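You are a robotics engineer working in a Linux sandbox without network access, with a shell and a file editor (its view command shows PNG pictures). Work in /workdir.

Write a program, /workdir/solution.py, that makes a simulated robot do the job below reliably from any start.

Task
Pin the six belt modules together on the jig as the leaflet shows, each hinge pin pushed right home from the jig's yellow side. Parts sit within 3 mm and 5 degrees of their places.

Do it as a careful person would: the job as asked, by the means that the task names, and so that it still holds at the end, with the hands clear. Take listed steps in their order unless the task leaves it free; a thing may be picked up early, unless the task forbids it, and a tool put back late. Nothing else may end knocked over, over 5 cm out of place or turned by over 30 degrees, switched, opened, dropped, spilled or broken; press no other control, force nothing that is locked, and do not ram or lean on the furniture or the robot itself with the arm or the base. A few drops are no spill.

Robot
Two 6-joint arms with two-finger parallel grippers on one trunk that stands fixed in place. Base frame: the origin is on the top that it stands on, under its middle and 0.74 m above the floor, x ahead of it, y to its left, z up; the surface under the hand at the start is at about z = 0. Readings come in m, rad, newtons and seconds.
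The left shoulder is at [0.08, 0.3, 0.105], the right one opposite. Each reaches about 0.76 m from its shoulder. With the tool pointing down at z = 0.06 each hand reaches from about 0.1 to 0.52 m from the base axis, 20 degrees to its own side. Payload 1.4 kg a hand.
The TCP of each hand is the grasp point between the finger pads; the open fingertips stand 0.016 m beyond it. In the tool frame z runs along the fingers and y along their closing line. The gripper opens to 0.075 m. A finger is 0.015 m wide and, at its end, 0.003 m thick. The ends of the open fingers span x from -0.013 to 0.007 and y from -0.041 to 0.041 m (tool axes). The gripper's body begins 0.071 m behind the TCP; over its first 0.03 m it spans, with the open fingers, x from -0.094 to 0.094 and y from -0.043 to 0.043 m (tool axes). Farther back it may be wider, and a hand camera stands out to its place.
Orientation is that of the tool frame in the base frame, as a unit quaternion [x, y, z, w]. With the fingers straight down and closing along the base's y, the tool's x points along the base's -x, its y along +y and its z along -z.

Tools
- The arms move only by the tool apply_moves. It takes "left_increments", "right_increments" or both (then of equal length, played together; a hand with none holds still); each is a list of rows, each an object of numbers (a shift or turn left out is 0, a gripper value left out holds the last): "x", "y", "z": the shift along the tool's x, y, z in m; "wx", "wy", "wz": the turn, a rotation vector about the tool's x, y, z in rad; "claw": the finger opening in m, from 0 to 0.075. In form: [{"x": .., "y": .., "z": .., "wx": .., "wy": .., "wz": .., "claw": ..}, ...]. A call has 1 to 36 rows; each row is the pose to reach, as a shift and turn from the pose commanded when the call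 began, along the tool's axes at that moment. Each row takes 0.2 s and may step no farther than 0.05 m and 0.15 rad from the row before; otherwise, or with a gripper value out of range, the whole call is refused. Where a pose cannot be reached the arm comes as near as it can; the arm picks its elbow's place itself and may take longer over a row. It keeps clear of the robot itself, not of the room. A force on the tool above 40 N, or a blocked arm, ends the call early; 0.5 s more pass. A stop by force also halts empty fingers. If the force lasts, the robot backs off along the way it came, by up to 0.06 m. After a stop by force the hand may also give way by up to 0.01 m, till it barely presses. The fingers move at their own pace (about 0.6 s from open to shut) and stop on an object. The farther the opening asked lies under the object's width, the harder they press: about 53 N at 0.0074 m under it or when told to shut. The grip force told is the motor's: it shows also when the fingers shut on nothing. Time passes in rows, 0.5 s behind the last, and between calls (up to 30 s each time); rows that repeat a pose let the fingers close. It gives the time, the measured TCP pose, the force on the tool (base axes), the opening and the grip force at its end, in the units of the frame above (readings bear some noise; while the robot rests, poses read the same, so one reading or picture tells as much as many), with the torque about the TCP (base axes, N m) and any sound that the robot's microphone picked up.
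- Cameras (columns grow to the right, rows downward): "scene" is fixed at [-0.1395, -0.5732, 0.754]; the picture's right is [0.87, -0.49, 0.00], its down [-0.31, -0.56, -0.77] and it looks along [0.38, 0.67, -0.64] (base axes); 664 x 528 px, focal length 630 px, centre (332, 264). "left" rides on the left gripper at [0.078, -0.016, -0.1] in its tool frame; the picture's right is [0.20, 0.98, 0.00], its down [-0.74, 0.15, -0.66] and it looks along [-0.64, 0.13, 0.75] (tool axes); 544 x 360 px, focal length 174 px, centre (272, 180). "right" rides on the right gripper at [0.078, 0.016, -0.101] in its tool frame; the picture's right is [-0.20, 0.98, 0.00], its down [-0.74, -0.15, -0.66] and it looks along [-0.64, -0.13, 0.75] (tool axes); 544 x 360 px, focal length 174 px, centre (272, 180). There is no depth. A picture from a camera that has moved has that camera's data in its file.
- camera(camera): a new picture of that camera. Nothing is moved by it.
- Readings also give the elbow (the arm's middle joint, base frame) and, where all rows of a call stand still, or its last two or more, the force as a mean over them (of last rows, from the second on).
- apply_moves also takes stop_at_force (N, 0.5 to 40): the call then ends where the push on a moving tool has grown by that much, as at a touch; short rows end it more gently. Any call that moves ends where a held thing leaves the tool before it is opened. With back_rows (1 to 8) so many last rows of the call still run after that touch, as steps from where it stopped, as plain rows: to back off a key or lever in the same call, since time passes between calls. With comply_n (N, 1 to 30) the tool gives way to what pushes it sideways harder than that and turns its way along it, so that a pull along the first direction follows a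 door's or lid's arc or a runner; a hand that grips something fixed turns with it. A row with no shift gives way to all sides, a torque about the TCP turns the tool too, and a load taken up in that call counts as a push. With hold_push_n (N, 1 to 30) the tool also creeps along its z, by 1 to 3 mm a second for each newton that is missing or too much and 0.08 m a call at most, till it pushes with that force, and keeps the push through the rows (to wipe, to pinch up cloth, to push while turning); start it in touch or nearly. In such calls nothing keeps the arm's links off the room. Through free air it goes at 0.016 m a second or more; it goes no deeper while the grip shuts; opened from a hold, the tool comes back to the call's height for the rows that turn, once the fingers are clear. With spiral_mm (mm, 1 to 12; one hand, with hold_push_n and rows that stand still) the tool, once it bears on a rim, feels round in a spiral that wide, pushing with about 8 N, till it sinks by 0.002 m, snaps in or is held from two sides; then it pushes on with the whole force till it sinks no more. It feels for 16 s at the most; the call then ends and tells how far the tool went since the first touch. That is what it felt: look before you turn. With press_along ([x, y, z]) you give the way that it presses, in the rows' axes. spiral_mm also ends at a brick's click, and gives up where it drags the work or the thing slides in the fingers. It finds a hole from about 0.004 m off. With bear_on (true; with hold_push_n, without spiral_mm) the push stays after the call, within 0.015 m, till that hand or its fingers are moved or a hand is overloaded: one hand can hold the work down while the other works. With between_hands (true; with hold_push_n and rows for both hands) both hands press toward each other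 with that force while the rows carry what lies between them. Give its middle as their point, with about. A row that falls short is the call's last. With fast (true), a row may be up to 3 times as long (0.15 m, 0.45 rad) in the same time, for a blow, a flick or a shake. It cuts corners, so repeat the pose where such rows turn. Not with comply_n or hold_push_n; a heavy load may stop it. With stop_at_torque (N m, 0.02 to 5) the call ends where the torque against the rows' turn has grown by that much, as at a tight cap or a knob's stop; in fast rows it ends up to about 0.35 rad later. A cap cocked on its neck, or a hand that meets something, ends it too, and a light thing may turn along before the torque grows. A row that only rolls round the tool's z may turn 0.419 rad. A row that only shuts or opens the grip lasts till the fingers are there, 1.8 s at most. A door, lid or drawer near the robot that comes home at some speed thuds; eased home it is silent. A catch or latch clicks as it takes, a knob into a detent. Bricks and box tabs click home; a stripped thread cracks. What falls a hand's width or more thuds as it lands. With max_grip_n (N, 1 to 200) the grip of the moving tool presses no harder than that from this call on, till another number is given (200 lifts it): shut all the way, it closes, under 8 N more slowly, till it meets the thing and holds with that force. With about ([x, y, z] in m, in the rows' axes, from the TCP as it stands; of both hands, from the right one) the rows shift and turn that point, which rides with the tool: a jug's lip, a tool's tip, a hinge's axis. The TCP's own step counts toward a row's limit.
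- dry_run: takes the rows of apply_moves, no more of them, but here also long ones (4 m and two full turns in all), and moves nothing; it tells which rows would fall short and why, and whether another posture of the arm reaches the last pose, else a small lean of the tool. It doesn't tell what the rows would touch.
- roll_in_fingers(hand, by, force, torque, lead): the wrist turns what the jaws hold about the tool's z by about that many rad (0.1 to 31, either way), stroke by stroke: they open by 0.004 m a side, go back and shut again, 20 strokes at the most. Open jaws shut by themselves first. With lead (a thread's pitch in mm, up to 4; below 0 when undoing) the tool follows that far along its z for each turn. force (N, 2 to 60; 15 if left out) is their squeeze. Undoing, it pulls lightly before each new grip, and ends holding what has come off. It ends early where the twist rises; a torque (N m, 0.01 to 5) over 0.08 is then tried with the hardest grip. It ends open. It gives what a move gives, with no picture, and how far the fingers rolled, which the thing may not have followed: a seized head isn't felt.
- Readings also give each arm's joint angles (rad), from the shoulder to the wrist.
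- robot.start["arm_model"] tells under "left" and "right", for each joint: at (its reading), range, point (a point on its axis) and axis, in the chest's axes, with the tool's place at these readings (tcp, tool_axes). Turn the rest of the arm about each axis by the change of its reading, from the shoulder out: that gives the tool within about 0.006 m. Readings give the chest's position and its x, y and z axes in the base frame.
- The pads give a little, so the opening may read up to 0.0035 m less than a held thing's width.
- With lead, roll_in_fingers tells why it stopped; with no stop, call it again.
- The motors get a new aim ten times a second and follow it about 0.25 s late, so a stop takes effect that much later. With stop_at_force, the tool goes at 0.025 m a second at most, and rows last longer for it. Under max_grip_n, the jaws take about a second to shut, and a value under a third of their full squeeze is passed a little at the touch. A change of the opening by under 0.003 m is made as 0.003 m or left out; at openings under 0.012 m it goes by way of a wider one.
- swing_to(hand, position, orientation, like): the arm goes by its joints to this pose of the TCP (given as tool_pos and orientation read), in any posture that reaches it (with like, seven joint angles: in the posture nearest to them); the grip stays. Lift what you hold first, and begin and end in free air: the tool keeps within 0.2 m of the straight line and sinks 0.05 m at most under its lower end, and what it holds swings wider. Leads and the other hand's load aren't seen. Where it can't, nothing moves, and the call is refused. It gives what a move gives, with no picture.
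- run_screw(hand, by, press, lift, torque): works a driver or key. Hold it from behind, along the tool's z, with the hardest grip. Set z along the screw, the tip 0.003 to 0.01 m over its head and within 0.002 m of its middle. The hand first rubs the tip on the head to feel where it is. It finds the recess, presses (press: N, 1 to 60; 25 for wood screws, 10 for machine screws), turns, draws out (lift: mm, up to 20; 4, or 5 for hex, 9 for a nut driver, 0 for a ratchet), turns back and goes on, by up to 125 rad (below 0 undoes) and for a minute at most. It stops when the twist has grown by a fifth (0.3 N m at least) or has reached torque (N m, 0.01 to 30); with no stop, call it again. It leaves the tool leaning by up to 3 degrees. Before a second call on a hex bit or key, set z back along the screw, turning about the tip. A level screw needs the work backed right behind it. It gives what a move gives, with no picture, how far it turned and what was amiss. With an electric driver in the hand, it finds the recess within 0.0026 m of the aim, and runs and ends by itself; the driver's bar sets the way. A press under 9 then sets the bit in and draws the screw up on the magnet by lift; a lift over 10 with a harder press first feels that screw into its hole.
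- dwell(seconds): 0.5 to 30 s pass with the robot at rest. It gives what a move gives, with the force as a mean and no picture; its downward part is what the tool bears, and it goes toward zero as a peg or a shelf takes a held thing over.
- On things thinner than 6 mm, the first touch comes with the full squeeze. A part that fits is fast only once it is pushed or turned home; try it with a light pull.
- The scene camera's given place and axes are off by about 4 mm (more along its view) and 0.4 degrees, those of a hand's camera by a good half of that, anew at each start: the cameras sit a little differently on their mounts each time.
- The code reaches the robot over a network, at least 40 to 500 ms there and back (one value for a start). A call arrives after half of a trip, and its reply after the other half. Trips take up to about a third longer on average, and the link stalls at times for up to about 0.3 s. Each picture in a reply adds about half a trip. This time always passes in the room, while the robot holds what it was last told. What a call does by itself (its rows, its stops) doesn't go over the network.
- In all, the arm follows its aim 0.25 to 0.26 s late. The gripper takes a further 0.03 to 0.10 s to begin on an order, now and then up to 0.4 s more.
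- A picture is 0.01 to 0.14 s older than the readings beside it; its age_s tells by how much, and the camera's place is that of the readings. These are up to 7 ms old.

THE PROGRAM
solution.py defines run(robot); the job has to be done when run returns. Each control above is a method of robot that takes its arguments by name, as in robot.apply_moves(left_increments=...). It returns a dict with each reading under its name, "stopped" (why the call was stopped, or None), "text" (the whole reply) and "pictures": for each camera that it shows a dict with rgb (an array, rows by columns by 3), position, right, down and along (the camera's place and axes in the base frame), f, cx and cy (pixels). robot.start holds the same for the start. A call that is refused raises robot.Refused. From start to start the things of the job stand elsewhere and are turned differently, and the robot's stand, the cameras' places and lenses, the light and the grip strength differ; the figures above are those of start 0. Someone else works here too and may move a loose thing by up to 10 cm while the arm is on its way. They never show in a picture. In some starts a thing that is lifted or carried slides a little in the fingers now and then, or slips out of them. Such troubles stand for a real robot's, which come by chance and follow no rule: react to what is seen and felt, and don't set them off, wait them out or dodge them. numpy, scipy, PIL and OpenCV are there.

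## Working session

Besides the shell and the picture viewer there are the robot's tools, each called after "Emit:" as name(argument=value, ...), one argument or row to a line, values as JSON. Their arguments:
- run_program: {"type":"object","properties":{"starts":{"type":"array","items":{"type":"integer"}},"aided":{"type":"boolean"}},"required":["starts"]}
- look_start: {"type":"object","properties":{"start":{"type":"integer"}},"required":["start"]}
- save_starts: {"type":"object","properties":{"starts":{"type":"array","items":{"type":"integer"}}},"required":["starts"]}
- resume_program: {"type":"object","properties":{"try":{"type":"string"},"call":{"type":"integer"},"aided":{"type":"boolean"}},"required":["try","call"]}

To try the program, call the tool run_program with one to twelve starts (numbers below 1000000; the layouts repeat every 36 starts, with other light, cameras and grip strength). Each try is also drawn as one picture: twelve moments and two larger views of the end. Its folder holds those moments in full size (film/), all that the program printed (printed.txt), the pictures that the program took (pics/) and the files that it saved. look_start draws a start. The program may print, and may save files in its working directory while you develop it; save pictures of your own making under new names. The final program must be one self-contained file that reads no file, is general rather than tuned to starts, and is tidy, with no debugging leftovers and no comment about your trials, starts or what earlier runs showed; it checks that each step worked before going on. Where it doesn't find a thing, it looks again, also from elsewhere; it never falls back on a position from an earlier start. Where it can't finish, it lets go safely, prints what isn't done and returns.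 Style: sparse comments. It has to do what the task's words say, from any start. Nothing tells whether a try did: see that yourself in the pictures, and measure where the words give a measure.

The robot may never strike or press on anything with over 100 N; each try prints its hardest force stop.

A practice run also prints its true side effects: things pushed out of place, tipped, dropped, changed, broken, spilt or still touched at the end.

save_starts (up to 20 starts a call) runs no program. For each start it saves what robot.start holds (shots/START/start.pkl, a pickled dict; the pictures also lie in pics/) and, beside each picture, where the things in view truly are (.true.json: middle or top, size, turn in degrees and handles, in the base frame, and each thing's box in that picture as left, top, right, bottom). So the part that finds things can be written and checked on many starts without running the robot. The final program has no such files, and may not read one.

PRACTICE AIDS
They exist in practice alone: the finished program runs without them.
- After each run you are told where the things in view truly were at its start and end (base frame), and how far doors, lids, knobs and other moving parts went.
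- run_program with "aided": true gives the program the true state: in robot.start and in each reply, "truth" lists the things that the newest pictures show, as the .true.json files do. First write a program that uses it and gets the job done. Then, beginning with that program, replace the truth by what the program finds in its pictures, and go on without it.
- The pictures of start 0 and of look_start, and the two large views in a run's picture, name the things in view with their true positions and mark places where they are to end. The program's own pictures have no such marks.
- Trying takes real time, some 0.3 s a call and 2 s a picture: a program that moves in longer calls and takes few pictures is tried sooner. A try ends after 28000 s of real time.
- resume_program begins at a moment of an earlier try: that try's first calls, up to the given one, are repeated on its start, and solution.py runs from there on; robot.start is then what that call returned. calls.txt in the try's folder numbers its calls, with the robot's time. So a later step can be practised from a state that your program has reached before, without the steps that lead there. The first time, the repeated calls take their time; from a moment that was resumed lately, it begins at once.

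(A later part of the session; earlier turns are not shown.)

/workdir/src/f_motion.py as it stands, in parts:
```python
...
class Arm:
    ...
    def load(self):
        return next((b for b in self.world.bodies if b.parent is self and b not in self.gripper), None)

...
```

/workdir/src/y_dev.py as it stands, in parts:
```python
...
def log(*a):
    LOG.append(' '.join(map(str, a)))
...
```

```bash
cd /workdir && python - <<'E'
import pickle, numpy as np
np.set_printoptions(precision=4, suppress=True, linewidth=200)
L = pickle.load(open('runs/038_start355/log.pkl','rb'))
print({k:(v if k!='pictures' else {c:{a:b for a,b in p.items() if a!='rgb'} for c,p in v.items()}) for k,v in L[0][2].items() if k in('pictures','head pan, tilt')})
print(set(tuple(r.get('head pan, tilt',())) for n,k,r in L))
for n,k,r in L:
    if 'scene' in r.get('pictures',{}): print(n, r['pictures']['scene']['position'], r['pictures']['scene']['along'])
L = pickle.load(open('runs/037_start346/log.pkl','rb'))
for i in range(216,230):
    n,k,r = L[i]
    rows = k.get('left_increments') or k.get('right_increments') or []
    print(i, n, list(k)[:1], len(rows), rows[0].get('claw') if rows else '', np.array(r.get('left_tool_pos',[])), r.get('left_width'), np.array(r.get('left_joint angles',[])), r.get('stopped'))
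E
cat src/b_arm.py | head -70
```

```text
{'head pan, tilt': [-0.316, 1.122], 'pictures': {'scene': {'position': array([-0.101 , -0.0193,  0.6226]), 'right': array([-0.3114, -0.9503,  0.    ]), 'down': array([-0.8564,  0.2806, -0.4333]), 'along': array([ 0.4118, -0.1349, -0.9012]), 'f': 287.5, 'cx': 332.0, 'cy': 264.0, 'age_s': 0.043}, 'right': {'position': array([ 0.1104, -0.6111,  0.2189]), 'right': array([ 0.2084,  0.9779, -0.0171]), 'down': array([ 0.7409, -0.1465,  0.6555]), 'along': array([ 0.6385, -0.1493, -0.755 ]), 'f': 173.9, 'cx': 272.0, 'cy': 180.0, 'age_s': 0.017}, 'left': {'position': array([0.3219, 0.2803, 0.2129]), 'right': array([-0.203 ,  0.9792, -0.0007]), 'down': array([0.7503, 0.156 , 0.6425]), 'along': array([ 0.6292,  0.1298, -0.7663]), 'f': 173.9, 'cx': 272.0, 'cy': 180.0, 'age_s': 0.046}}}
{(-0.316, 1.122), ()}
start [-0.101  -0.0193  0.6226] [ 0.4118 -0.1349 -0.9012]
camera [-0.101  -0.0193  0.6226] [ 0.4118 -0.1349 -0.9012]
216 apply_moves ['left_increments'] 2 None [0.1916 0.3309 0.0568] 0.0105 [-0.761  0.244  0.     2.197  1.415  0.951 -0.909] None
217 apply_moves ['left_increments'] 2 None [0.1943 0.3309 0.0569] 0.0105 [-0.752  0.253  0.     2.187  1.415  0.946 -0.902] None
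218 camera ['camera'] 0  [] None [] None
219 apply_moves ['left_increments'] 4 0.018500000000000003 [0.1946 0.3311 0.0571] 0.0185 [-0.752  0.253  0.     2.185  1.415  0.946 -0.902] None
220 apply_moves ['left_increments'] 4 0.0275 [0.1946 0.3312 0.0571] 0.0275 [-0.752  0.253  0.     2.187  1.415  0.946 -0.902] None
221 apply_moves ['left_increments'] 4 0.036500000000000005 [0.1945 0.3311 0.0572] 0.0365 [-0.754  0.253  0.     2.187  1.417  0.946 -0.902] None
222 apply_moves ['left_increments'] 4 0.0455 [0.1945 0.3311 0.0572] 0.0456 [-0.754  0.253  0.     2.187  1.417  0.946 -0.902] None
223 apply_moves ['left_increments'] 4 0.0546 [0.1945 0.3311 0.0572] 0.0546 [-0.754  0.253  0.     2.187  1.417  0.946 -0.902] None
224 apply_moves ['left_increments'] 4 0.0 [0.1945 0.3311 0.0572] 0.0105 [-0.754  0.253  0.     2.187  1.417  0.946 -0.902] None
225 apply_moves ['left_increments'] 26 0.0 [0.2012 0.3511 0.0764] 0.0 [-0.962  0.136  0.     2.211  1.342  1.016 -0.028] stopped in row 17 (left hand): the held thing left the tool; the commanded pose is now the measured one
226 apply_moves ['left_increments'] 4 None [0.2007 0.3577 0.1031] 0.0 [-0.979  0.105  0.     2.128  1.464  1.025 -0.044] None
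227 apply_moves ['left_increments'] 11 0.0 [0.1952 0.3355 0.0731] 0.0 [-1.077  0.15   0.     2.335  1.34   1.031  0.457] None
228 camera ['camera'] 0  [] None [] None
229 apply_moves ['left_increments'] 14 None [0.1947 0.3359 0.0552] 0.0 [-1.079  0.192  0.     2.368  1.257  1.037  0.468] None


# ---------------------------------------------------------------- kinematics
# Joint values are those of the left arm; the right arm is its mirror image.

SIDE = {"left": 1, "right": -1}
LOW = np.array([-2.583, -1.536, 0.035, -1.536, 0.035, -2.059])
HIGH = np.array([3.019, 2.059, 3.054, 1.536, 3.107, 2.059])
OFFSETS = np.array([[.06, .3, 0], [.02, 0, .105], [0, 0, .264], [-.06, 0, .245], [0, 0, .074], [0, 0, .1663]])
BASES = np.array([OFFSETS[0], OFFSETS[0] * [1, -1, 1]])
AXES = np.array([-Z, Y, Y, Y, -X, -Z])
ZEROS = np.array([0, 0, 0, 0, np.pi / 2, 0])
TCP_OFFSET = 0.044
DOWN = np.diag([-1., 1., -1.])


def link_frames(hand, q):
    """Frames of the six links for joint values (..., 6); the last one is the tool's."""
    q = np.asarray(q) - ZEROS
    frames, T = [], np.eye(4)
    for j, (offset, axis) in enumerate(zip(OFFSETS, AXES)):
        K, angle = skew(axis), q[..., j, None, None]
        step = np.tile(pose(offset), q.shape[:-1] + (1, 1))
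        step[..., :3, :3] += np.sin(angle) * K + (1 - np.cos(angle)) * (K @ K)
        T = T @ step
        frames.append(T)
    frames[-1] = T @ pose(TCP_OFFSET * X)
    mirror = np.array([1, SIDE[hand], 1, 1])
    return np.stack(frames, -3) * np.outer(mirror, mirror)


def tool_pose(hand, q):
    return link_frames(hand, q)[..., 5, :, :]


def joints_for(hand, T):
    """Joint values for tool poses (..., 4, 4); NaN where the arm is too short."""
    mirror = np.array([1, SIDE[hand], 1, 1])
    T = T * np.outer(mirror, mirror)
    x, y, z, p = np.moveaxis(T[..., :3, :], -1, 0)
    wrist = p - OFFSETS[5, 2] * z - TCP_OFFSET * x - OFFSETS[0]
    heading = np.arctan2(wrist[..., 1], wrist[..., 0])
    out = np.stack([np.cos(heading), np.sin(heading), 0 * heading], -1)
    across = np.cross(Z, out)
    pitch = np.arctan2(dot(z, out), z[..., 2]) % (2 * np.pi)
    u = dot(wrist, out) - OFFSETS[4, 2] * np.sin(pitch) - OFFSETS[1, 0]
    v = wrist[..., 2] - OFFSETS[4, 2] * np.cos(pitch) - OFFSETS[1, 2]
    upper, fore = norm(OFFSETS[2:4])
    with np.errstate(invalid="ignore"):
        bend = np.arccos((u * u + v * v - upper ** 2 - fore ** 2) / (2 * upper * fore))
    shoulder = np.arctan2(u, v) - np.arctan2(fore * np.sin(bend), upper + fore * np.cos(bend))
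    elbow = bend + np.arctan2(-OFFSETS[3, 0], OFFSETS[3, 2])
    return np.stack([-heading, shoulder, elbow, pitch - shoulder - elbow,
                     np.arccos(np.clip(-dot(z, across), -1, 1)),
                     np.arctan2(-dot(x, across), dot(y, across))], -1)


def slack(q):
    """How far the joints are from their limits, in rad."""
    return np.nan_to_num(np.minimum(q - LOW, HIGH - q), nan=-1).min(-1)


def jacobian(hand, q):
    T = tool_pose(hand, q)
    return np.stack([gap(T, moved) for moved in tool_pose(hand, q + 1e-5 * np.eye(6))], 1) / 1e-5
```

```bash
cd /workdir && cp -r src old/src_038 && cat src/a_head.py src/c_shapes.py src/d_belief.py
```

```text
import collections
import contextlib
import itertools

import cv2
import numpy as np
from scipy.spatial import ConvexHull
from scipy.spatial.transform import Rotation

X, Y, Z = np.eye(3)


# ---------------------------------------------------------------- poses

def rot(vector):
    return cv2.Rodrigues(np.asarray(vector, float))[0]


def rotvec(matrix):
    return Rotation.from_matrix(matrix).as_rotvec()


def pose(p=(0, 0, 0), R=np.eye(3)):
    T = np.eye(4)
    T[:3, :3], T[:3, 3] = R, p
    return T


def turned(vector):
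    return pose(R=rot(vector))


def degrees(first, last, step):
    return np.radians(np.arange(first, last + 1, step))


def inv(T):
    return pose(-T[:3, :3].T @ T[:3, 3], T[:3, :3].T)


def carry(T, points):
    points = np.asarray(points)
    return points @ T[..., :3, :3].swapaxes(-1, -2) + (T[..., None, :3, 3] if points.ndim > 1 else T[..., :3, 3])


def nudged(T, step):
    return pose(T[:3, 3] + step[:3], rot(step[3:]) @ T[:3, :3])


def gap(A, B):
    """The shift and turn, in base axes, that take pose A to pose B."""
    return np.r_[B[:3, 3] - A[:3, 3], rotvec(B[:3, :3] @ A[:3, :3].T)]


def skew(v):
    return np.array([[0, -v[2], v[1]], [v[2], 0, -v[0]], [-v[1], v[0], 0]])


def norm(v):
    return np.linalg.norm(v, axis=-1)


def unit(v):
    return v / np.maximum(norm(v), 1e-12)[..., None]


def dot(a, b):
    return (a * b).sum(-1)


# ---------------------------------------------------------------- shapes (drawn in mm)

MM = 0.001
TABLE, WHITE, BLUE, YELLOW, ORANGE, DARK, STEEL, OTHER = range(8)


def box(x0, x1, y0, y1, z0, z1):
    return np.array(list(itertools.product((x0, x1), (y0, y1), (z0, z1))), float)


def lathe(profile, y=0.0, sides=16):
    angles = (np.arange(sides) + .5) * 2 * np.pi / sides
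    return np.array([(x, y + 1.006 * r * np.cos(a), 1.006 * r * np.sin(a)) for x, r in profile for a in angles])


class Solid:
    """A convex piece of one colour."""

    def __init__(self, corners, colour, outlined=True):
        self.corners, self.colour, self.edges = corners * MM, colour, []
        hull = ConvexHull(self.corners)
        self.planes = np.unique(hull.equations.round(7), axis=0)
        self.centre = self.corners.mean(0)
        self.radius = norm(self.corners - self.centre).max()
        normals = hull.equations[:, :3]
        for i, k in itertools.product(range(len(normals) * outlined), range(3)):
            j = hull.neighbors[i, k]
            if j > i and normals[i] @ normals[j] < .9999:
                self.edges.append((*self.corners[np.delete(hull.simplices[i], k)], normals[i], normals[j]))

    def outside(self, points):
        """A lower bound of the distance; below zero inside."""
        beyond = norm(np.maximum(np.maximum(self.corners.min(0) - points, points - self.corners.max(0)), 0))
        return np.maximum((points @ self.planes[:, :3].T + self.planes[:, 3]).max(-1), np.where(beyond > 0, beyond, -1))

    def entry(self, origin, rays):
        slope = rays @ self.planes[:, :3].T
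        with np.errstate(divide="ignore", invalid="ignore"):
            t = -(self.planes[:, :3] @ origin + self.planes[:, 3]) / slope
        near, far = np.where(slope < 0, t, 0).max(1), np.where(slope > 0, t, np.inf).min(1)
        return np.where(near < far - 1e-4, near, np.inf)


class Shape:
    """Solids with sample points on their edges, and coarser blocks to keep clear of."""

    def __init__(self, solids, blocks=(), spacing=1.5 * MM):
        self.solids, self.blocks = solids, [Solid(b, OTHER, False) for b in blocks]
        self.corners = np.vstack([s.corners for s in solids])
        samples = [np.zeros((0, 13))]
        for solid in solids:
            twins = [s for s in solids if s is not solid and s.colour == solid.colour]
            rows = [np.r_[a + (b - a) * (k + .5) / n, unit(b - a), n1, n2, norm(b - a) / n]
                    for a, b, n1, n2 in solid.edges for n in [round(norm(b - a) / spacing)] for k in range(n)]
            rows = np.reshape(rows, (-1, 13))
            for twin in twins:
                rows = rows[twin.outside(rows[:, :3]) > 1e-5]
            samples.append(rows)
        self.points, self.tangents, self.faces_a, self.faces_b, lengths = np.split(np.vstack(samples), [3, 6, 9, 12], 1)
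        self.lengths = lengths[:, 0]


def module_shape(colour):
    """x runs along the hinges; the origin is the middle of the slot."""
    solids, blocks = [], [box(-27.5, 27.5, -10.2, 10.2, -8, 8)]
    for turn in ([1, 1, 1], [-1, -1, 1]):
        solids += [Solid(box(11, 27.5, -10.2, 10.2, -7.9, 7.9) * turn, colour),
                   Solid(box(-11, 11, 5, 10.2, -7.9, 7.9) * turn, colour)]
        for x in (23.3, 4.65, -14.):
            solids += [Solid(lathe([(x - 4.2, 7.6), (x + 4.2, 7.6)], 19.1) * turn, colour),
                       Solid(box(x - 4.2, x + 4.2, 10.2, 19.1, -7.45, 7.45) * turn, colour, False)]
        blocks.append(lathe([(-18.2, 7.8), (27.5, 7.8)], 19.1, 8) * turn)
    if colour == BLUE:
        blocks.append(box(-26.8, 26.8, -2.3, 2.3, 7.9, 35.9))
        solids.append(Solid(blocks[-1], colour))
    return Shape(solids, blocks)


def jig_shape():
    blocks = [box(-29.6, 29.6, -149.7, 149.7, 0, 5.1), box(-17.9, 17.9, -124.6, 124.6, 5.1, 35.2)]
    solids = [Solid(b, DARK) for b in blocks]
    solids += [Solid(box(-29.7, -17.9, -125, 125, 5.1, 5.3), YELLOW), Solid(box(-18.1, -17.9, -125, 125, 5.7, 29.5), YELLOW)]
    for y in PEGS / MM:
        peg = np.vstack([box(-10.5, 10.5, -4.5, 4.5, 35.2, 43.2), box(-8.65, 8.65, -2.7, 2.7, 49.4, 49.4)])
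        solids.append(Solid(peg + y * Y, STEEL))
    return Shape(solids, blocks + [box(-10.5, 10.5, -99.5, 99.5, 35.2, 49.4)], 2 * MM)


def pin_shape():
    """x runs from the head to the tip."""
    head, shaft = [(-34, 6), (-22, 6)], [(-22, 2.58), (28, 2.58), (34, 1.2)]
    return Shape([Solid(lathe(head), ORANGE), Solid(lathe(shaft, sides=12), STEEL)],
                 [lathe(head, sides=8), lathe(shaft, sides=8)], 1.0 * MM)


def rack_shape():
    rails = (-23.7, -17.8), (17.3, 23)
    blocks = [box(-24.1, 26.5, -104.6, 104.6, .8, 3.7)] + [box(*x, -104.5, 104.5, 3.7, 17.1) for x in rails]
    middles = [y * Y for y in CRADLES[:, 1] / MM]
    lugs = [box(*x, 3.6 * side, 6.1 * side, 17.1, 20.8) + y for x in rails for y in middles for side in (1, -1)]
    return Shape([Solid(b, DARK) for b in blocks + lugs], blocks + [box(*rails[0], -6.5, 6.5, 17, 22) + y for y in middles], 2 * MM)


def leaflet_shape():
    """The printed side faces -x; the origin is the middle of its foot."""
    prism = np.array([(x, y, z) for y in (-210, 210) for x, z in ((0, 0), (193, 0), (116, 265), (108, 265))], float)
    return Shape([Solid(prism, OTHER, False)], [prism])


def finger_shape(side):
    """In the tool's axes, with the pad at y = 0."""
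    cuts = [[(6, 0, 14.2), (6, 2.7, 14.2), (-5.8, 0, 13.3), (-5.8, 2.7, 13.3)],
            [(6.4, .7, -12.8), (6.4, 7.3, -12.8), (-29.6, .9, -12.8), (-29.6, 3.6, -12.8)],
            [(6.4, 3.4, -54.5), (6.4, 24.8, -54.5), (-57.5, 2.3, -54.5), (-57.5, 5, -54.5)]]
    solids = [Solid(np.array(a + b) * [1, side, 1], DARK) for a, b in zip(cuts, cuts[1:])]
    blocks = [np.array(cuts[0] + cuts[1]), np.vstack([box(-31, 6.4, 1, 9, -12.8, -12.8), box(-60, 6.4, 3, 25, -54.5, -54.5)])]
    return Shape(solids + [Solid(box(-60, 8, 1, 27, -71, -54.5) * [1, side, 1], DARK, False)], blocks, 2 * MM)


PEGS = (2.5 - np.arange(6)) * 38 * MM
HINGES = (PEGS[1:] + PEGS[:-1]) / 2
BELT = (WHITE, BLUE, WHITE, WHITE, BLUE, WHITE)     # the leaflet's order, from the left
BELT_HEIGHT, BELT_HALF_WIDTH, MODULE_HALF_HEIGHT = 43.2 * MM, 27.5 * MM, 8 * MM
PIN_HALF, PIN_NECK, HEAD_MIDDLE, HEAD_RADIUS = 34 * MM, -22 * MM, -28 * MM, 6 * MM
CRADLES = np.array([(-3.4, y, 20.6) for y in (86, 41, 0, -45, -86)]) * MM

SHAPES = {WHITE: module_shape(WHITE), BLUE: module_shape(BLUE), ORANGE: pin_shape(), "jig": jig_shape(),
          "rack": rack_shape(), "leaflet": leaflet_shape(), "finger+": finger_shape(1), "finger-": finger_shape(-1),
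          "palm": Shape([Solid(box(-94, 12, -45, 45, -92, -57), DARK, False)])}


# ---------------------------------------------------------------- what is believed to be where

class Unknown:
    """Six numbers of the belief."""

    def __init__(self, world, value, sigma):
        self.world, self.value = world, value
        self.slot = slice(len(world.cov), len(world.cov) + 6)
        world.cov = np.pad(world.cov, (0, 6))
        world.unknowns.append(self)
        self.forget(sigma)

    def forget(self, sigma):
        self.fade(0.0, sigma)

    def fade(self, kept, sigma):
        cov = self.world.cov
        cov[self.slot] *= kept
        cov[:, self.slot] *= kept
        self.doubt(np.sqrt(1 - kept ** 2) * np.asarray(sigma))

    def doubt(self, sigma):
        self.world.cov[self.slot, self.slot] += np.diag(np.square(sigma))

    def shift(self, step):
        self.value = self.value + step


class Body(Unknown):
    """A pose on a parent (a body, an arm, or None for the table), uncertain in its own axes."""

    def __init__(self, world, kind, T, sigma, parent=None):
        super().__init__(world, T, sigma)
        self.kind, self.parent, self.present = kind, parent, kind is not None

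    @property
    def shape(self):
        return SHAPES[self.kind]

    @property
    def pose(self):
        return self.value if self.parent is None else self.parent.pose @ self.value

    @property
    def place(self):
        return self.pose[:3, 3]

    def put(self, T, sigma, parent=None):
        self.value, self.parent, self.present = T, parent, True
        self.forget(sigma)

    def rock(self, pivot, sigma):
        """Doubts the turn about a point of its own."""
        A = twist_at(pivot)[:, 3:] * sigma
        self.world.cov[self.slot, self.slot] += A @ A.T

    def shift(self, step):
        self.value = self.value @ pose(step[:3], rot(step[3:]))

    def sway(self):
        """How the body moves, as a twist about the base origin, with each number of the belief."""
        H = np.zeros((6, len(self.world.cov))) if self.parent is None else self.parent.sway()
        H[:, self.slot] += twist_at(self.place) @ np.kron(np.eye(2), self.pose[:3, :3])
        return H


def twist_at(point):
    A = np.eye(6)
    A[:3, 3:] = skew(point)
    return A


def spread(along, up, tilt, yaw):
    return np.array([along, along, up, tilt, tilt, yaw])


class World:
    def __init__(self):
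        self.cov, self.unknowns, self.arms = np.zeros((0, 0)), [], []

    @property
    def bodies(self):
        return [u for u in self.unknowns if isinstance(u, Body) and u.present]

    def shift(self, step):
        for unknown in self.unknowns:
            if step[unknown.slot].any():
                unknown.shift(step[unknown.slot])

    def save(self):
        return self.cov.copy(), [dict(vars(u)) for u in self.unknowns]

    def restore(self, saved):
        self.cov = saved[0].copy()
        for unknown, state in zip(self.unknowns, saved[1]):
            vars(unknown).update(state)


def cast(bodies, origin, rays):
    """For unit rays: the distance to what is hit first, its colour and its number in bodies (-1: none)."""
    with np.errstate(divide="ignore"):
        depth = np.where(rays[:, 2] < 0, (-MM - origin[2]) / rays[:, 2], 9.0)
    colour, owner = np.where(rays[:, 2] < 0, TABLE, OTHER), np.full(len(rays), -1)
    for number, body in enumerate(bodies):
        T = inv(body.pose)
        start, local = carry(T, origin), rays @ T[:3, :3].T
        for solid in body.shape.solids:
            toward = solid.centre - start
            near = np.flatnonzero((local @ toward) ** 2 > toward @ toward - solid.radius ** 2)
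            if len(near):
                entry = solid.entry(start, local[near])
                first = entry < depth[near]
                depth[near[first]], colour[near[first]], owner[near[first]] = entry[first], solid.colour, number
    return depth, colour, owner
```

```bash
cd /workdir && cat src/e_view.py; head -8 src/h_plan.py; cat tmp/chk.py tmp/ed.py
```

```text
# ---------------------------------------------------------------- pictures

def ramp(value, zero, one):
    return np.clip((value - zero) / (one - zero), 0, 1)


def table_colour(images):
    pixels = np.vstack([image.reshape(-1, 3)[::7] for image in images]) + 4.0
    red, blue = np.log(pixels[:, 1] / pixels[:, 0]), np.log(pixels[:, 1] / pixels[:, 2])
    green = (pixels[:, 1] > 45) & (red > .05) & (blue > 0) & (red + blue > .25) & (red + blue < 1.2)
    return np.median(pixels[green], 0) - 4 if green.sum() > 500 else np.array([102., 123., 105.])


def colour_maps(rgb, table):
    """How well each pixel suits each colour, judged against the table's green."""
    logs = np.log((cv2.GaussianBlur(rgb.astype(np.float32), (0, 0), .6) + 8) / np.float32(table + 8))
    a, b, light = logs[..., 0] - logs[..., 1], logs[..., 2] - logs[..., 1], logs.mean(-1)
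    blue, orange = ramp(b - a, .2, .45), ramp(a, .42, .6) * ramp(b, .15, 0)
    yellow = ramp(b, -.12, -.35) * (1 - orange) * ramp(a, .1, .2)
    plain = np.clip(1 - blue - orange - yellow, 0, 1)
    green = plain * ramp(a + b, .21, .11) * ramp(light, -1.2, -.7) * ramp(light, .65, .45)
    grey = plain - green
    white = grey * (.6 + .4 * ramp(light, -.9, .1)) * ramp(light, -1.5, -1.)
    return np.stack([green, white, blue, yellow, orange, grey * ramp(light, .1, -.4), grey + .4 * green, np.full_like(a, .5)])


class View:
    """A picture with the camera that took it and how the arms stood."""

    def __init__(self, world, camera, picture, table):
        self.world, self.camera, self.rgb = world, camera, picture["rgb"]
        self.focal, self.centre = picture["f"], np.array([picture["cx"], picture["cy"]]) - .5
        self.size = np.array(self.rgb.shape[1::-1])
        self.postures = [(arm.read, arm.width) for arm in world.arms]
        self.maps = colour_maps(self.rgb, table)
        root = np.sqrt(self.rgb.astype(np.float32) / 255)
        light = root @ np.float32([.3, .59, .11])
        self.tones = np.dstack([light, root[..., 0] - light, root[..., 2] - light])
        self.blurred = {}
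        self.open = self.unhidden()

    def recall(self):
        for arm, posture in zip(self.world.arms, self.postures):
            arm.assume(*posture)

    def pixels(self, seen):
        return seen[..., :2] / np.maximum(seen[..., 2:], .005) * self.focal + self.centre

    def project(self, points):
        return self.pixels(carry(inv(self.camera.pose), points))

    def rays(self, uv):
        return unit(np.c_[(uv - self.centre) / self.focal, np.ones(len(uv))]) @ self.camera.pose[:3, :3].T

    def ground(self, uv, height):
        """Where a pixel's ray meets a level plane."""
        ray, origin = self.rays(np.array([uv]))[0], self.camera.place
        return origin + ray * (height - origin[2]) / min(ray[2], -.02)

    def inside(self, uv, border=0):
        return ((uv >= border) & (uv <= self.size - 1 - border)).all(-1)

    def at(self, image, uv, *layer):
        u, v = np.moveaxis(np.clip(uv + .5, 0, self.size - 1).astype(np.int32), -1, 0)
        return image[(*layer, v, u)]

    def soft(self, blur):
        if blur not in self.blurred:
            self.blurred[blur] = np.stack([cv2.GaussianBlur(m, (0, 0), blur) for m in self.maps]) if blur else self.maps
        return self.blurred[blur]

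    def outline(self, body):
        mask = np.zeros(self.rgb.shape[:2], np.uint8)
        T = inv(self.camera.pose) @ body.pose
        for solid in body.shape.solids:
            seen = carry(T, solid.corners)
            if seen[:, 2].max() > .01:
                cv2.fillConvexPoly(mask, cv2.convexHull(self.pixels(seen).round().astype(np.int32)), 1)
        return mask

    def unhidden(self):
        """Where no arm but the camera's own gripper may stand in the way."""
        mask = np.ones(self.rgb.shape[:2], np.uint8)
        balls = [TORSO] + [arm.balls(arm.q, POST + LINKS[:1 if arm is self.camera.parent else None], 0) for arm in self.world.arms]
        for *place, radius in np.vstack(balls):
            seen = carry(inv(self.camera.pose), place)
            if seen[2] > 1.2 * radius:
                rim = cv2.convexHull(self.pixels(seen + radius * BALL).round().astype(np.int32))
                cv2.fillConvexPoly(mask, rim, 0)
        return mask > 0

    def beyond_gripper(self, group=()):
        """The open part of the picture, less the own gripper and its load unless these are looked at."""
        arm, mask = self.camera.parent, self.open
        if arm is not None and not any(body.parent is arm for body in group):
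            for body in self.world.bodies:
                if body.parent is arm:
                    mask = mask & (cv2.dilate(self.outline(body), np.ones((3, 3))) == 0)
        return mask

    def blobs(self, colour, height, least):
        """Patches of a colour as (place, area, share of table around), reckoned on a level plane."""
        free = self.beyond_gripper()
        strong = self.maps[colour] > (.88 if colour == WHITE else .5)
        mask = cv2.morphologyEx((strong & free).astype(np.uint8), cv2.MORPH_CLOSE, np.ones((3, 3)))
        _, _, stats, middles = cv2.connectedComponentsWithStats(mask)
        found = []
        for pixels, uv in zip(stats[1:, 4], middles[1:]):
            if pixels >= 4:
                place, right, down = (self.ground(uv + step, height) for step in ([0, 0], [1, 0], [0, 1]))
                area = pixels * norm(np.cross(right - place, down - place))
                if area > least and -.1 < place[0] < .75 and abs(place[1]) < .9:
                    ring = self.project(place * [1, 1, 0] + .05 * RING)
                    ring = ring[self.inside(ring) & self.at(free, ring)]
                    found.append((place, area, self.at(self.maps[TABLE], ring).sum() / max(len(ring), 1)))
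        return found


RING = np.array([(np.cos(a), np.sin(a), 0) for a in np.arange(24) * np.pi / 12])
BALL = unit(np.array([p for p in itertools.product((-1, 0, 1), repeat=3) if any(p)], float))


class Fit:
    """Brings the belief about a group of bodies into line with one picture."""

    def __init__(self, view, group):
        self.view, self.group, self.world = view, group, view.world
        self.others = [body for body in self.world.bodies if body not in group]
        self.open = view.beyond_gripper(group)
        self.step = np.zeros(len(self.world.cov))
        self.rng = np.random.default_rng(0)

    def move(self, step):
        self.world.shift(step)
        self.step += step

    def patches(self, count):
        """Points on the group and just around it, with the colours that they should show."""
        view, origin = self.view, self.view.camera.place
        shape = np.max([view.outline(body) for body in self.group], 0)
        rim = int(np.clip(np.sqrt(shape.sum()) / 7, 2, 12))
        v, u = np.nonzero(cv2.dilate(shape, cv2.getStructuringElement(cv2.MORPH_ELLIPSE, (2 * rim + 1,) * 2)))
        rays = view.rays(np.c_[u, v][self.rng.permutation(len(u))[:count]])
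        depth, colour, owner = cast(self.group, origin, rays)
        own = owner >= 0
        if own.sum() < 8:
            return None
        nearest = (rays @ rays[own].T).argmax(1)
        depth = np.where(own, depth, np.minimum(depth, depth[own][nearest]))
        behind, backdrop, _ = cast(self.others, origin, rays)
        keep = (behind > depth - MM) & (own | (backdrop != OTHER))
        colour = np.where(own, colour, backdrop)[keep]
        kinds = colour + 8 * own[keep]
        weight = np.bincount(kinds)[kinds] ** -.5
        return (origin + rays * depth[:, None])[keep], colour, weight / max(weight.sum(), 1e-9), own[keep]

    def agreement(self, uv, colour, weight, blur):
        seen = weight * (self.view.inside(uv) & self.view.at(self.open, uv))
        return (dot(seen, self.view.at(self.view.soft(blur), uv, colour)) + .35 * (1 - seen.sum(-1))), seen.sum(-1)

    def search(self, tries):
        """Cross-entropy search on the colours, within the present doubt."""
        view = self.view
        H = self.group[0].sway() - view.camera.sway()
        values, vectors = np.linalg.eigh(H @ self.world.cov @ H.T)
        vectors, roots = vectors[:, values > 1e-12], np.sqrt(values[values > 1e-12])
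        to_state = self.world.cov @ H.T @ vectors / roots
        where, scatter = np.zeros(len(roots)), 1.3 * np.eye(len(roots))
        for _ in range(3):
            found = self.patches(600)
            if found is None or not len(found[0]):
                return
            points, colour, weight, _ = found
            T, twists = inv(view.camera.pose), (vectors * roots).T
            flow = np.float32((twists[:, None, :3] + np.cross(twists[:, None, 3:], points)) @ T[:3, :3].T)
            seen, best = np.float32(carry(T, points)), np.zeros(len(roots))
            for _ in range(4):
                steps = best + self.rng.normal(size=(tries, len(roots))) @ scatter.T
                steps[0] = best
                uv = view.pixels(seen + np.tensordot(np.float32(steps), flow, 1))
                reach = np.median(norm(uv - uv[0]))
                if reach < .8:
                    break
                score = self.agreement(uv, colour, weight, int(2 ** np.clip(np.log2(reach / 4) // 1, -1, 3)))[0]
                elite = steps[np.argsort(.002 * dot(steps + where, steps + where) - score)[:tries // 14]]
                best = elite[:len(elite) // 2].mean(0)
                scatter = np.linalg.cholesky(.8 * np.atleast_2d(np.cov(elite.T)) + .2 * scatter @ scatter.T)
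                tries = min(tries, 250)
            self.move(to_state @ best)
            where += best
            if reach < .8:
                return

    def edges(self):
        """Per body, the edge samples in sight and the colours on their two sides."""
        view, origin, found = self.view, self.view.camera.place, []
        for body in self.group:
            shape, T = body.shape, body.pose
            sight = shape.points - carry(inv(T), origin)
            a, b = dot(shape.faces_a, sight) < 0, dot(shape.faces_b, sight) < 0
            ahead = (carry(T, shape.points) - origin) @ view.camera.pose[:3, 2] > .02
            index = np.flatnonzero(ahead & ((a != b) | (a & b & (dot(shape.faces_a, shape.faces_b) < .85))))
            uv = self.lay(body, index)[1]
            index = index[view.inside(uv, 4) & view.at(self.open, uv)]
            points, uv, normal, length = self.lay(body, index)
            rays = view.rays(np.vstack([uv, uv - 1.3 * normal, uv + 1.3 * normal]))
            depth, colour, owner = (x.reshape(3, -1) for x in cast(self.group + self.others, origin, rays))
            distance = norm(points - origin)
            crowded = ((owner[1:] >= len(self.group)) & (depth[1:] < distance - 3 * MM)).any(0)
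            keep = (depth[0] > distance - .8 * MM) & ~crowded
            found.append((body, index[keep], colour[1:, keep], np.minimum(length[keep], 3)))
        return found

    def lay(self, body, index):
        shape, T = body.shape, body.pose
        points = carry(T, shape.points[index])
        uv = self.view.project(points)
        along = (self.view.project(points + 1e-4 * shape.tangents[index] @ T[:3, :3].T) - uv) / 1e-4
        return points, uv, unit(along)[:, ::-1] * [1, -1], norm(along) * shape.lengths[index]

    def trace(self, uv, normal, colours, reach):
        """The likeliest edge on each normal, and the trust in it."""
        view, offsets = self.view, np.arange(-reach - 1, reach + 1.01, .5)
        line, profile = uv[:, None] + offsets[:, None] * normal[:, None], 0
        for side in (-.8, 0, .8):
            spots = np.float32(line + side * normal[:, None, ::-1] * [-1, 1])
            profile += cv2.remap(view.tones, spots[..., 0], spots[..., 1], cv2.INTER_LINEAR, borderMode=cv2.BORDER_REPLICATE) / 3
        slope, offsets = norm(profile[:, 3:] - profile[:, :-3]), offsets[1:-2] + .25
        before, here, after = slope[:, :-2], slope[:, 1:-1], slope[:, 2:]
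        offsets = offsets[1:-1] + .25 * np.clip((before - after) / np.minimum(before - 2 * here + after, -1e-6), -1, 1)
        suits = 1
        for colour, side in zip(colours, (-1.6, 1.6)):
            spots = uv[:, None] + (offsets + side)[..., None] * normal[:, None]
            suits = suits * (.2 + .8 * view.at(view.maps, spots, colour[:, None]))
        trust = ((here >= before) & (here > after)) * ramp(here, .02, .08) * np.sqrt(suits)
        pick = np.arange(len(uv)), (trust * np.exp(-.5 * (offsets / (.6 * reach)) ** 2)).argmax(1)
        return uv + offsets[pick][:, None] * normal, trust[pick]

    def refine(self, reaches):
        """Iterated Kalman update on the edges; gives the share of them that were found."""
        view, cov = self.view, self.world.cov
        for k, reach in enumerate(reaches):
            if k in (0, len(reaches) - 2):
                edges = [edge for edge in self.edges() if len(edge[1])]
            marks = []
            for body, index, colours, length in edges:
                _, uv, normal, _ = self.lay(body, index)
                target, trust = self.trace(uv, normal, colours, reach)
                border = np.where(colours[0] != colours[1], 1, .5 if reach < 3 else .1)
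                marks.append((body, index, target, normal, trust, length * border))
            for _ in range(2):
                A, b, self.found = np.zeros_like(cov), np.zeros(len(cov)), {}
                T, own = view.camera.pose, view.camera.sway()
                for body, index, target, normal, trust, length in marks:
                    points = carry(body.pose, body.shape.points[index])
                    seen = carry(inv(T), points)
                    miss = dot(target - view.pixels(seen), normal)
                    pull = np.c_[normal, -dot(normal, seen[:, :2]) / seen[:, 2]] * view.focal / seen[:, 2:] @ T[:3, :3].T
                    J, H = np.c_[pull, np.cross(points, pull)], body.sway() - own
                    weight = length * trust / (1 + (miss / (.33 * reach)) ** 2) / EDGE_NOISE ** 2
                    A += H.T @ (J.T * weight @ J) @ H
                    b += H.T @ (J.T @ (weight * miss))
                    self.found[body] = np.array([dot(length, np.minimum(2 * trust, 1) * (abs(miss) < .8)), length.sum()])
                gain = np.linalg.solve(np.eye(len(cov)) + cov @ A, cov)
                self.move(gain @ (b + A @ self.step) - self.step)
        self.world.cov = (gain + gain.T) / 2
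        hits, self.length = sum(self.found.values(), np.zeros(2))
        return hits / max(self.length, 30)

    def run(self, tries=250):
        """Fits, and gives a score from 0 to 1."""
        if tries:
            self.search(tries)
        self.edge_score = self.refine((4, 3, 2, 1.5))
        found, self.colour_score, self.seen = self.patches(1200), 0.0, 0.0
        if found is not None and len(found[0]):
            points, colour, weight, own = found
            uv = self.view.project(points)
            scores = []
            for part in (own, ~own):
                seen = weight * part * self.view.at(self.open, uv)
                scores.append((dot(seen, self.view.at(self.view.maps, uv, colour)) + 1e-4) / (seen.sum() + 2e-4))
            self.colour_score = min(scores[0], np.mean(scores))
        return np.sqrt(self.edge_score * self.colour_score)


EDGE_NOISE = 2.0    # px, for one px of edge; generous, since neighbours err alike


# ---------------------------------------------------------------- ways to hold and to push

FINGERTIP = 14.5 * MM * Z
FINGER_RIM = skin(SHAPES["finger+"].solids[:1], .5 * MM)
ABOVE = 18 * MM                     # at this height over its seat a module clears its neighbours
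LET_GO = np.array([22, 28, 31.5, 34.5, 38]) * MM    # how far from home a pin may be left
import dis,builtins,sys,types,re
src=open('/workdir/solution.py').read(); code=compile(src,'solution.py','exec'); G={}; exec(code,G)
used=set(); attrs=set(); stored=set()
def walk(c):
    for i in dis.get_instructions(c):
        if i.opname in('LOAD_GLOBAL','LOAD_NAME'):
            used.add(i.argval)
            if i.opname=='LOAD_GLOBAL' and i.argval not in G and not hasattr(builtins,i.argval): print('UNDEFINED',i.argval,c.co_name)
        if i.opname in('LOAD_ATTR','LOAD_METHOD'): attrs.add(i.argval)
    for k in c.co_consts:
        if isinstance(k,types.CodeType): walk(k)
walk(code)
un=[k for k in G if k not in used and not k.startswith('_') and k!='run']
un+=[k for v in G.values() if isinstance(v,type) and v.__module__=='builtins' for k in vars(v) if not k.startswith('_') and k not in attrs]
if un: print('unused',un)
def sub(f,a,b,n=1):
    f='/workdir/src/'+f if '/' not in f else f
    s=open(f).read(); assert s.count(a)>=1,(f,a); open(f,'w').write(s.replace(a,b) if n==0 else s.replace(a,b,n))
def span(f,a,b,new):
    f='/workdir/src/'+f
    s=open(f).read(); i=s.index(a); j=s.index(b,i+1) if b else len(s); open(f,'w').write(s[:i]+new+s[j:])
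```

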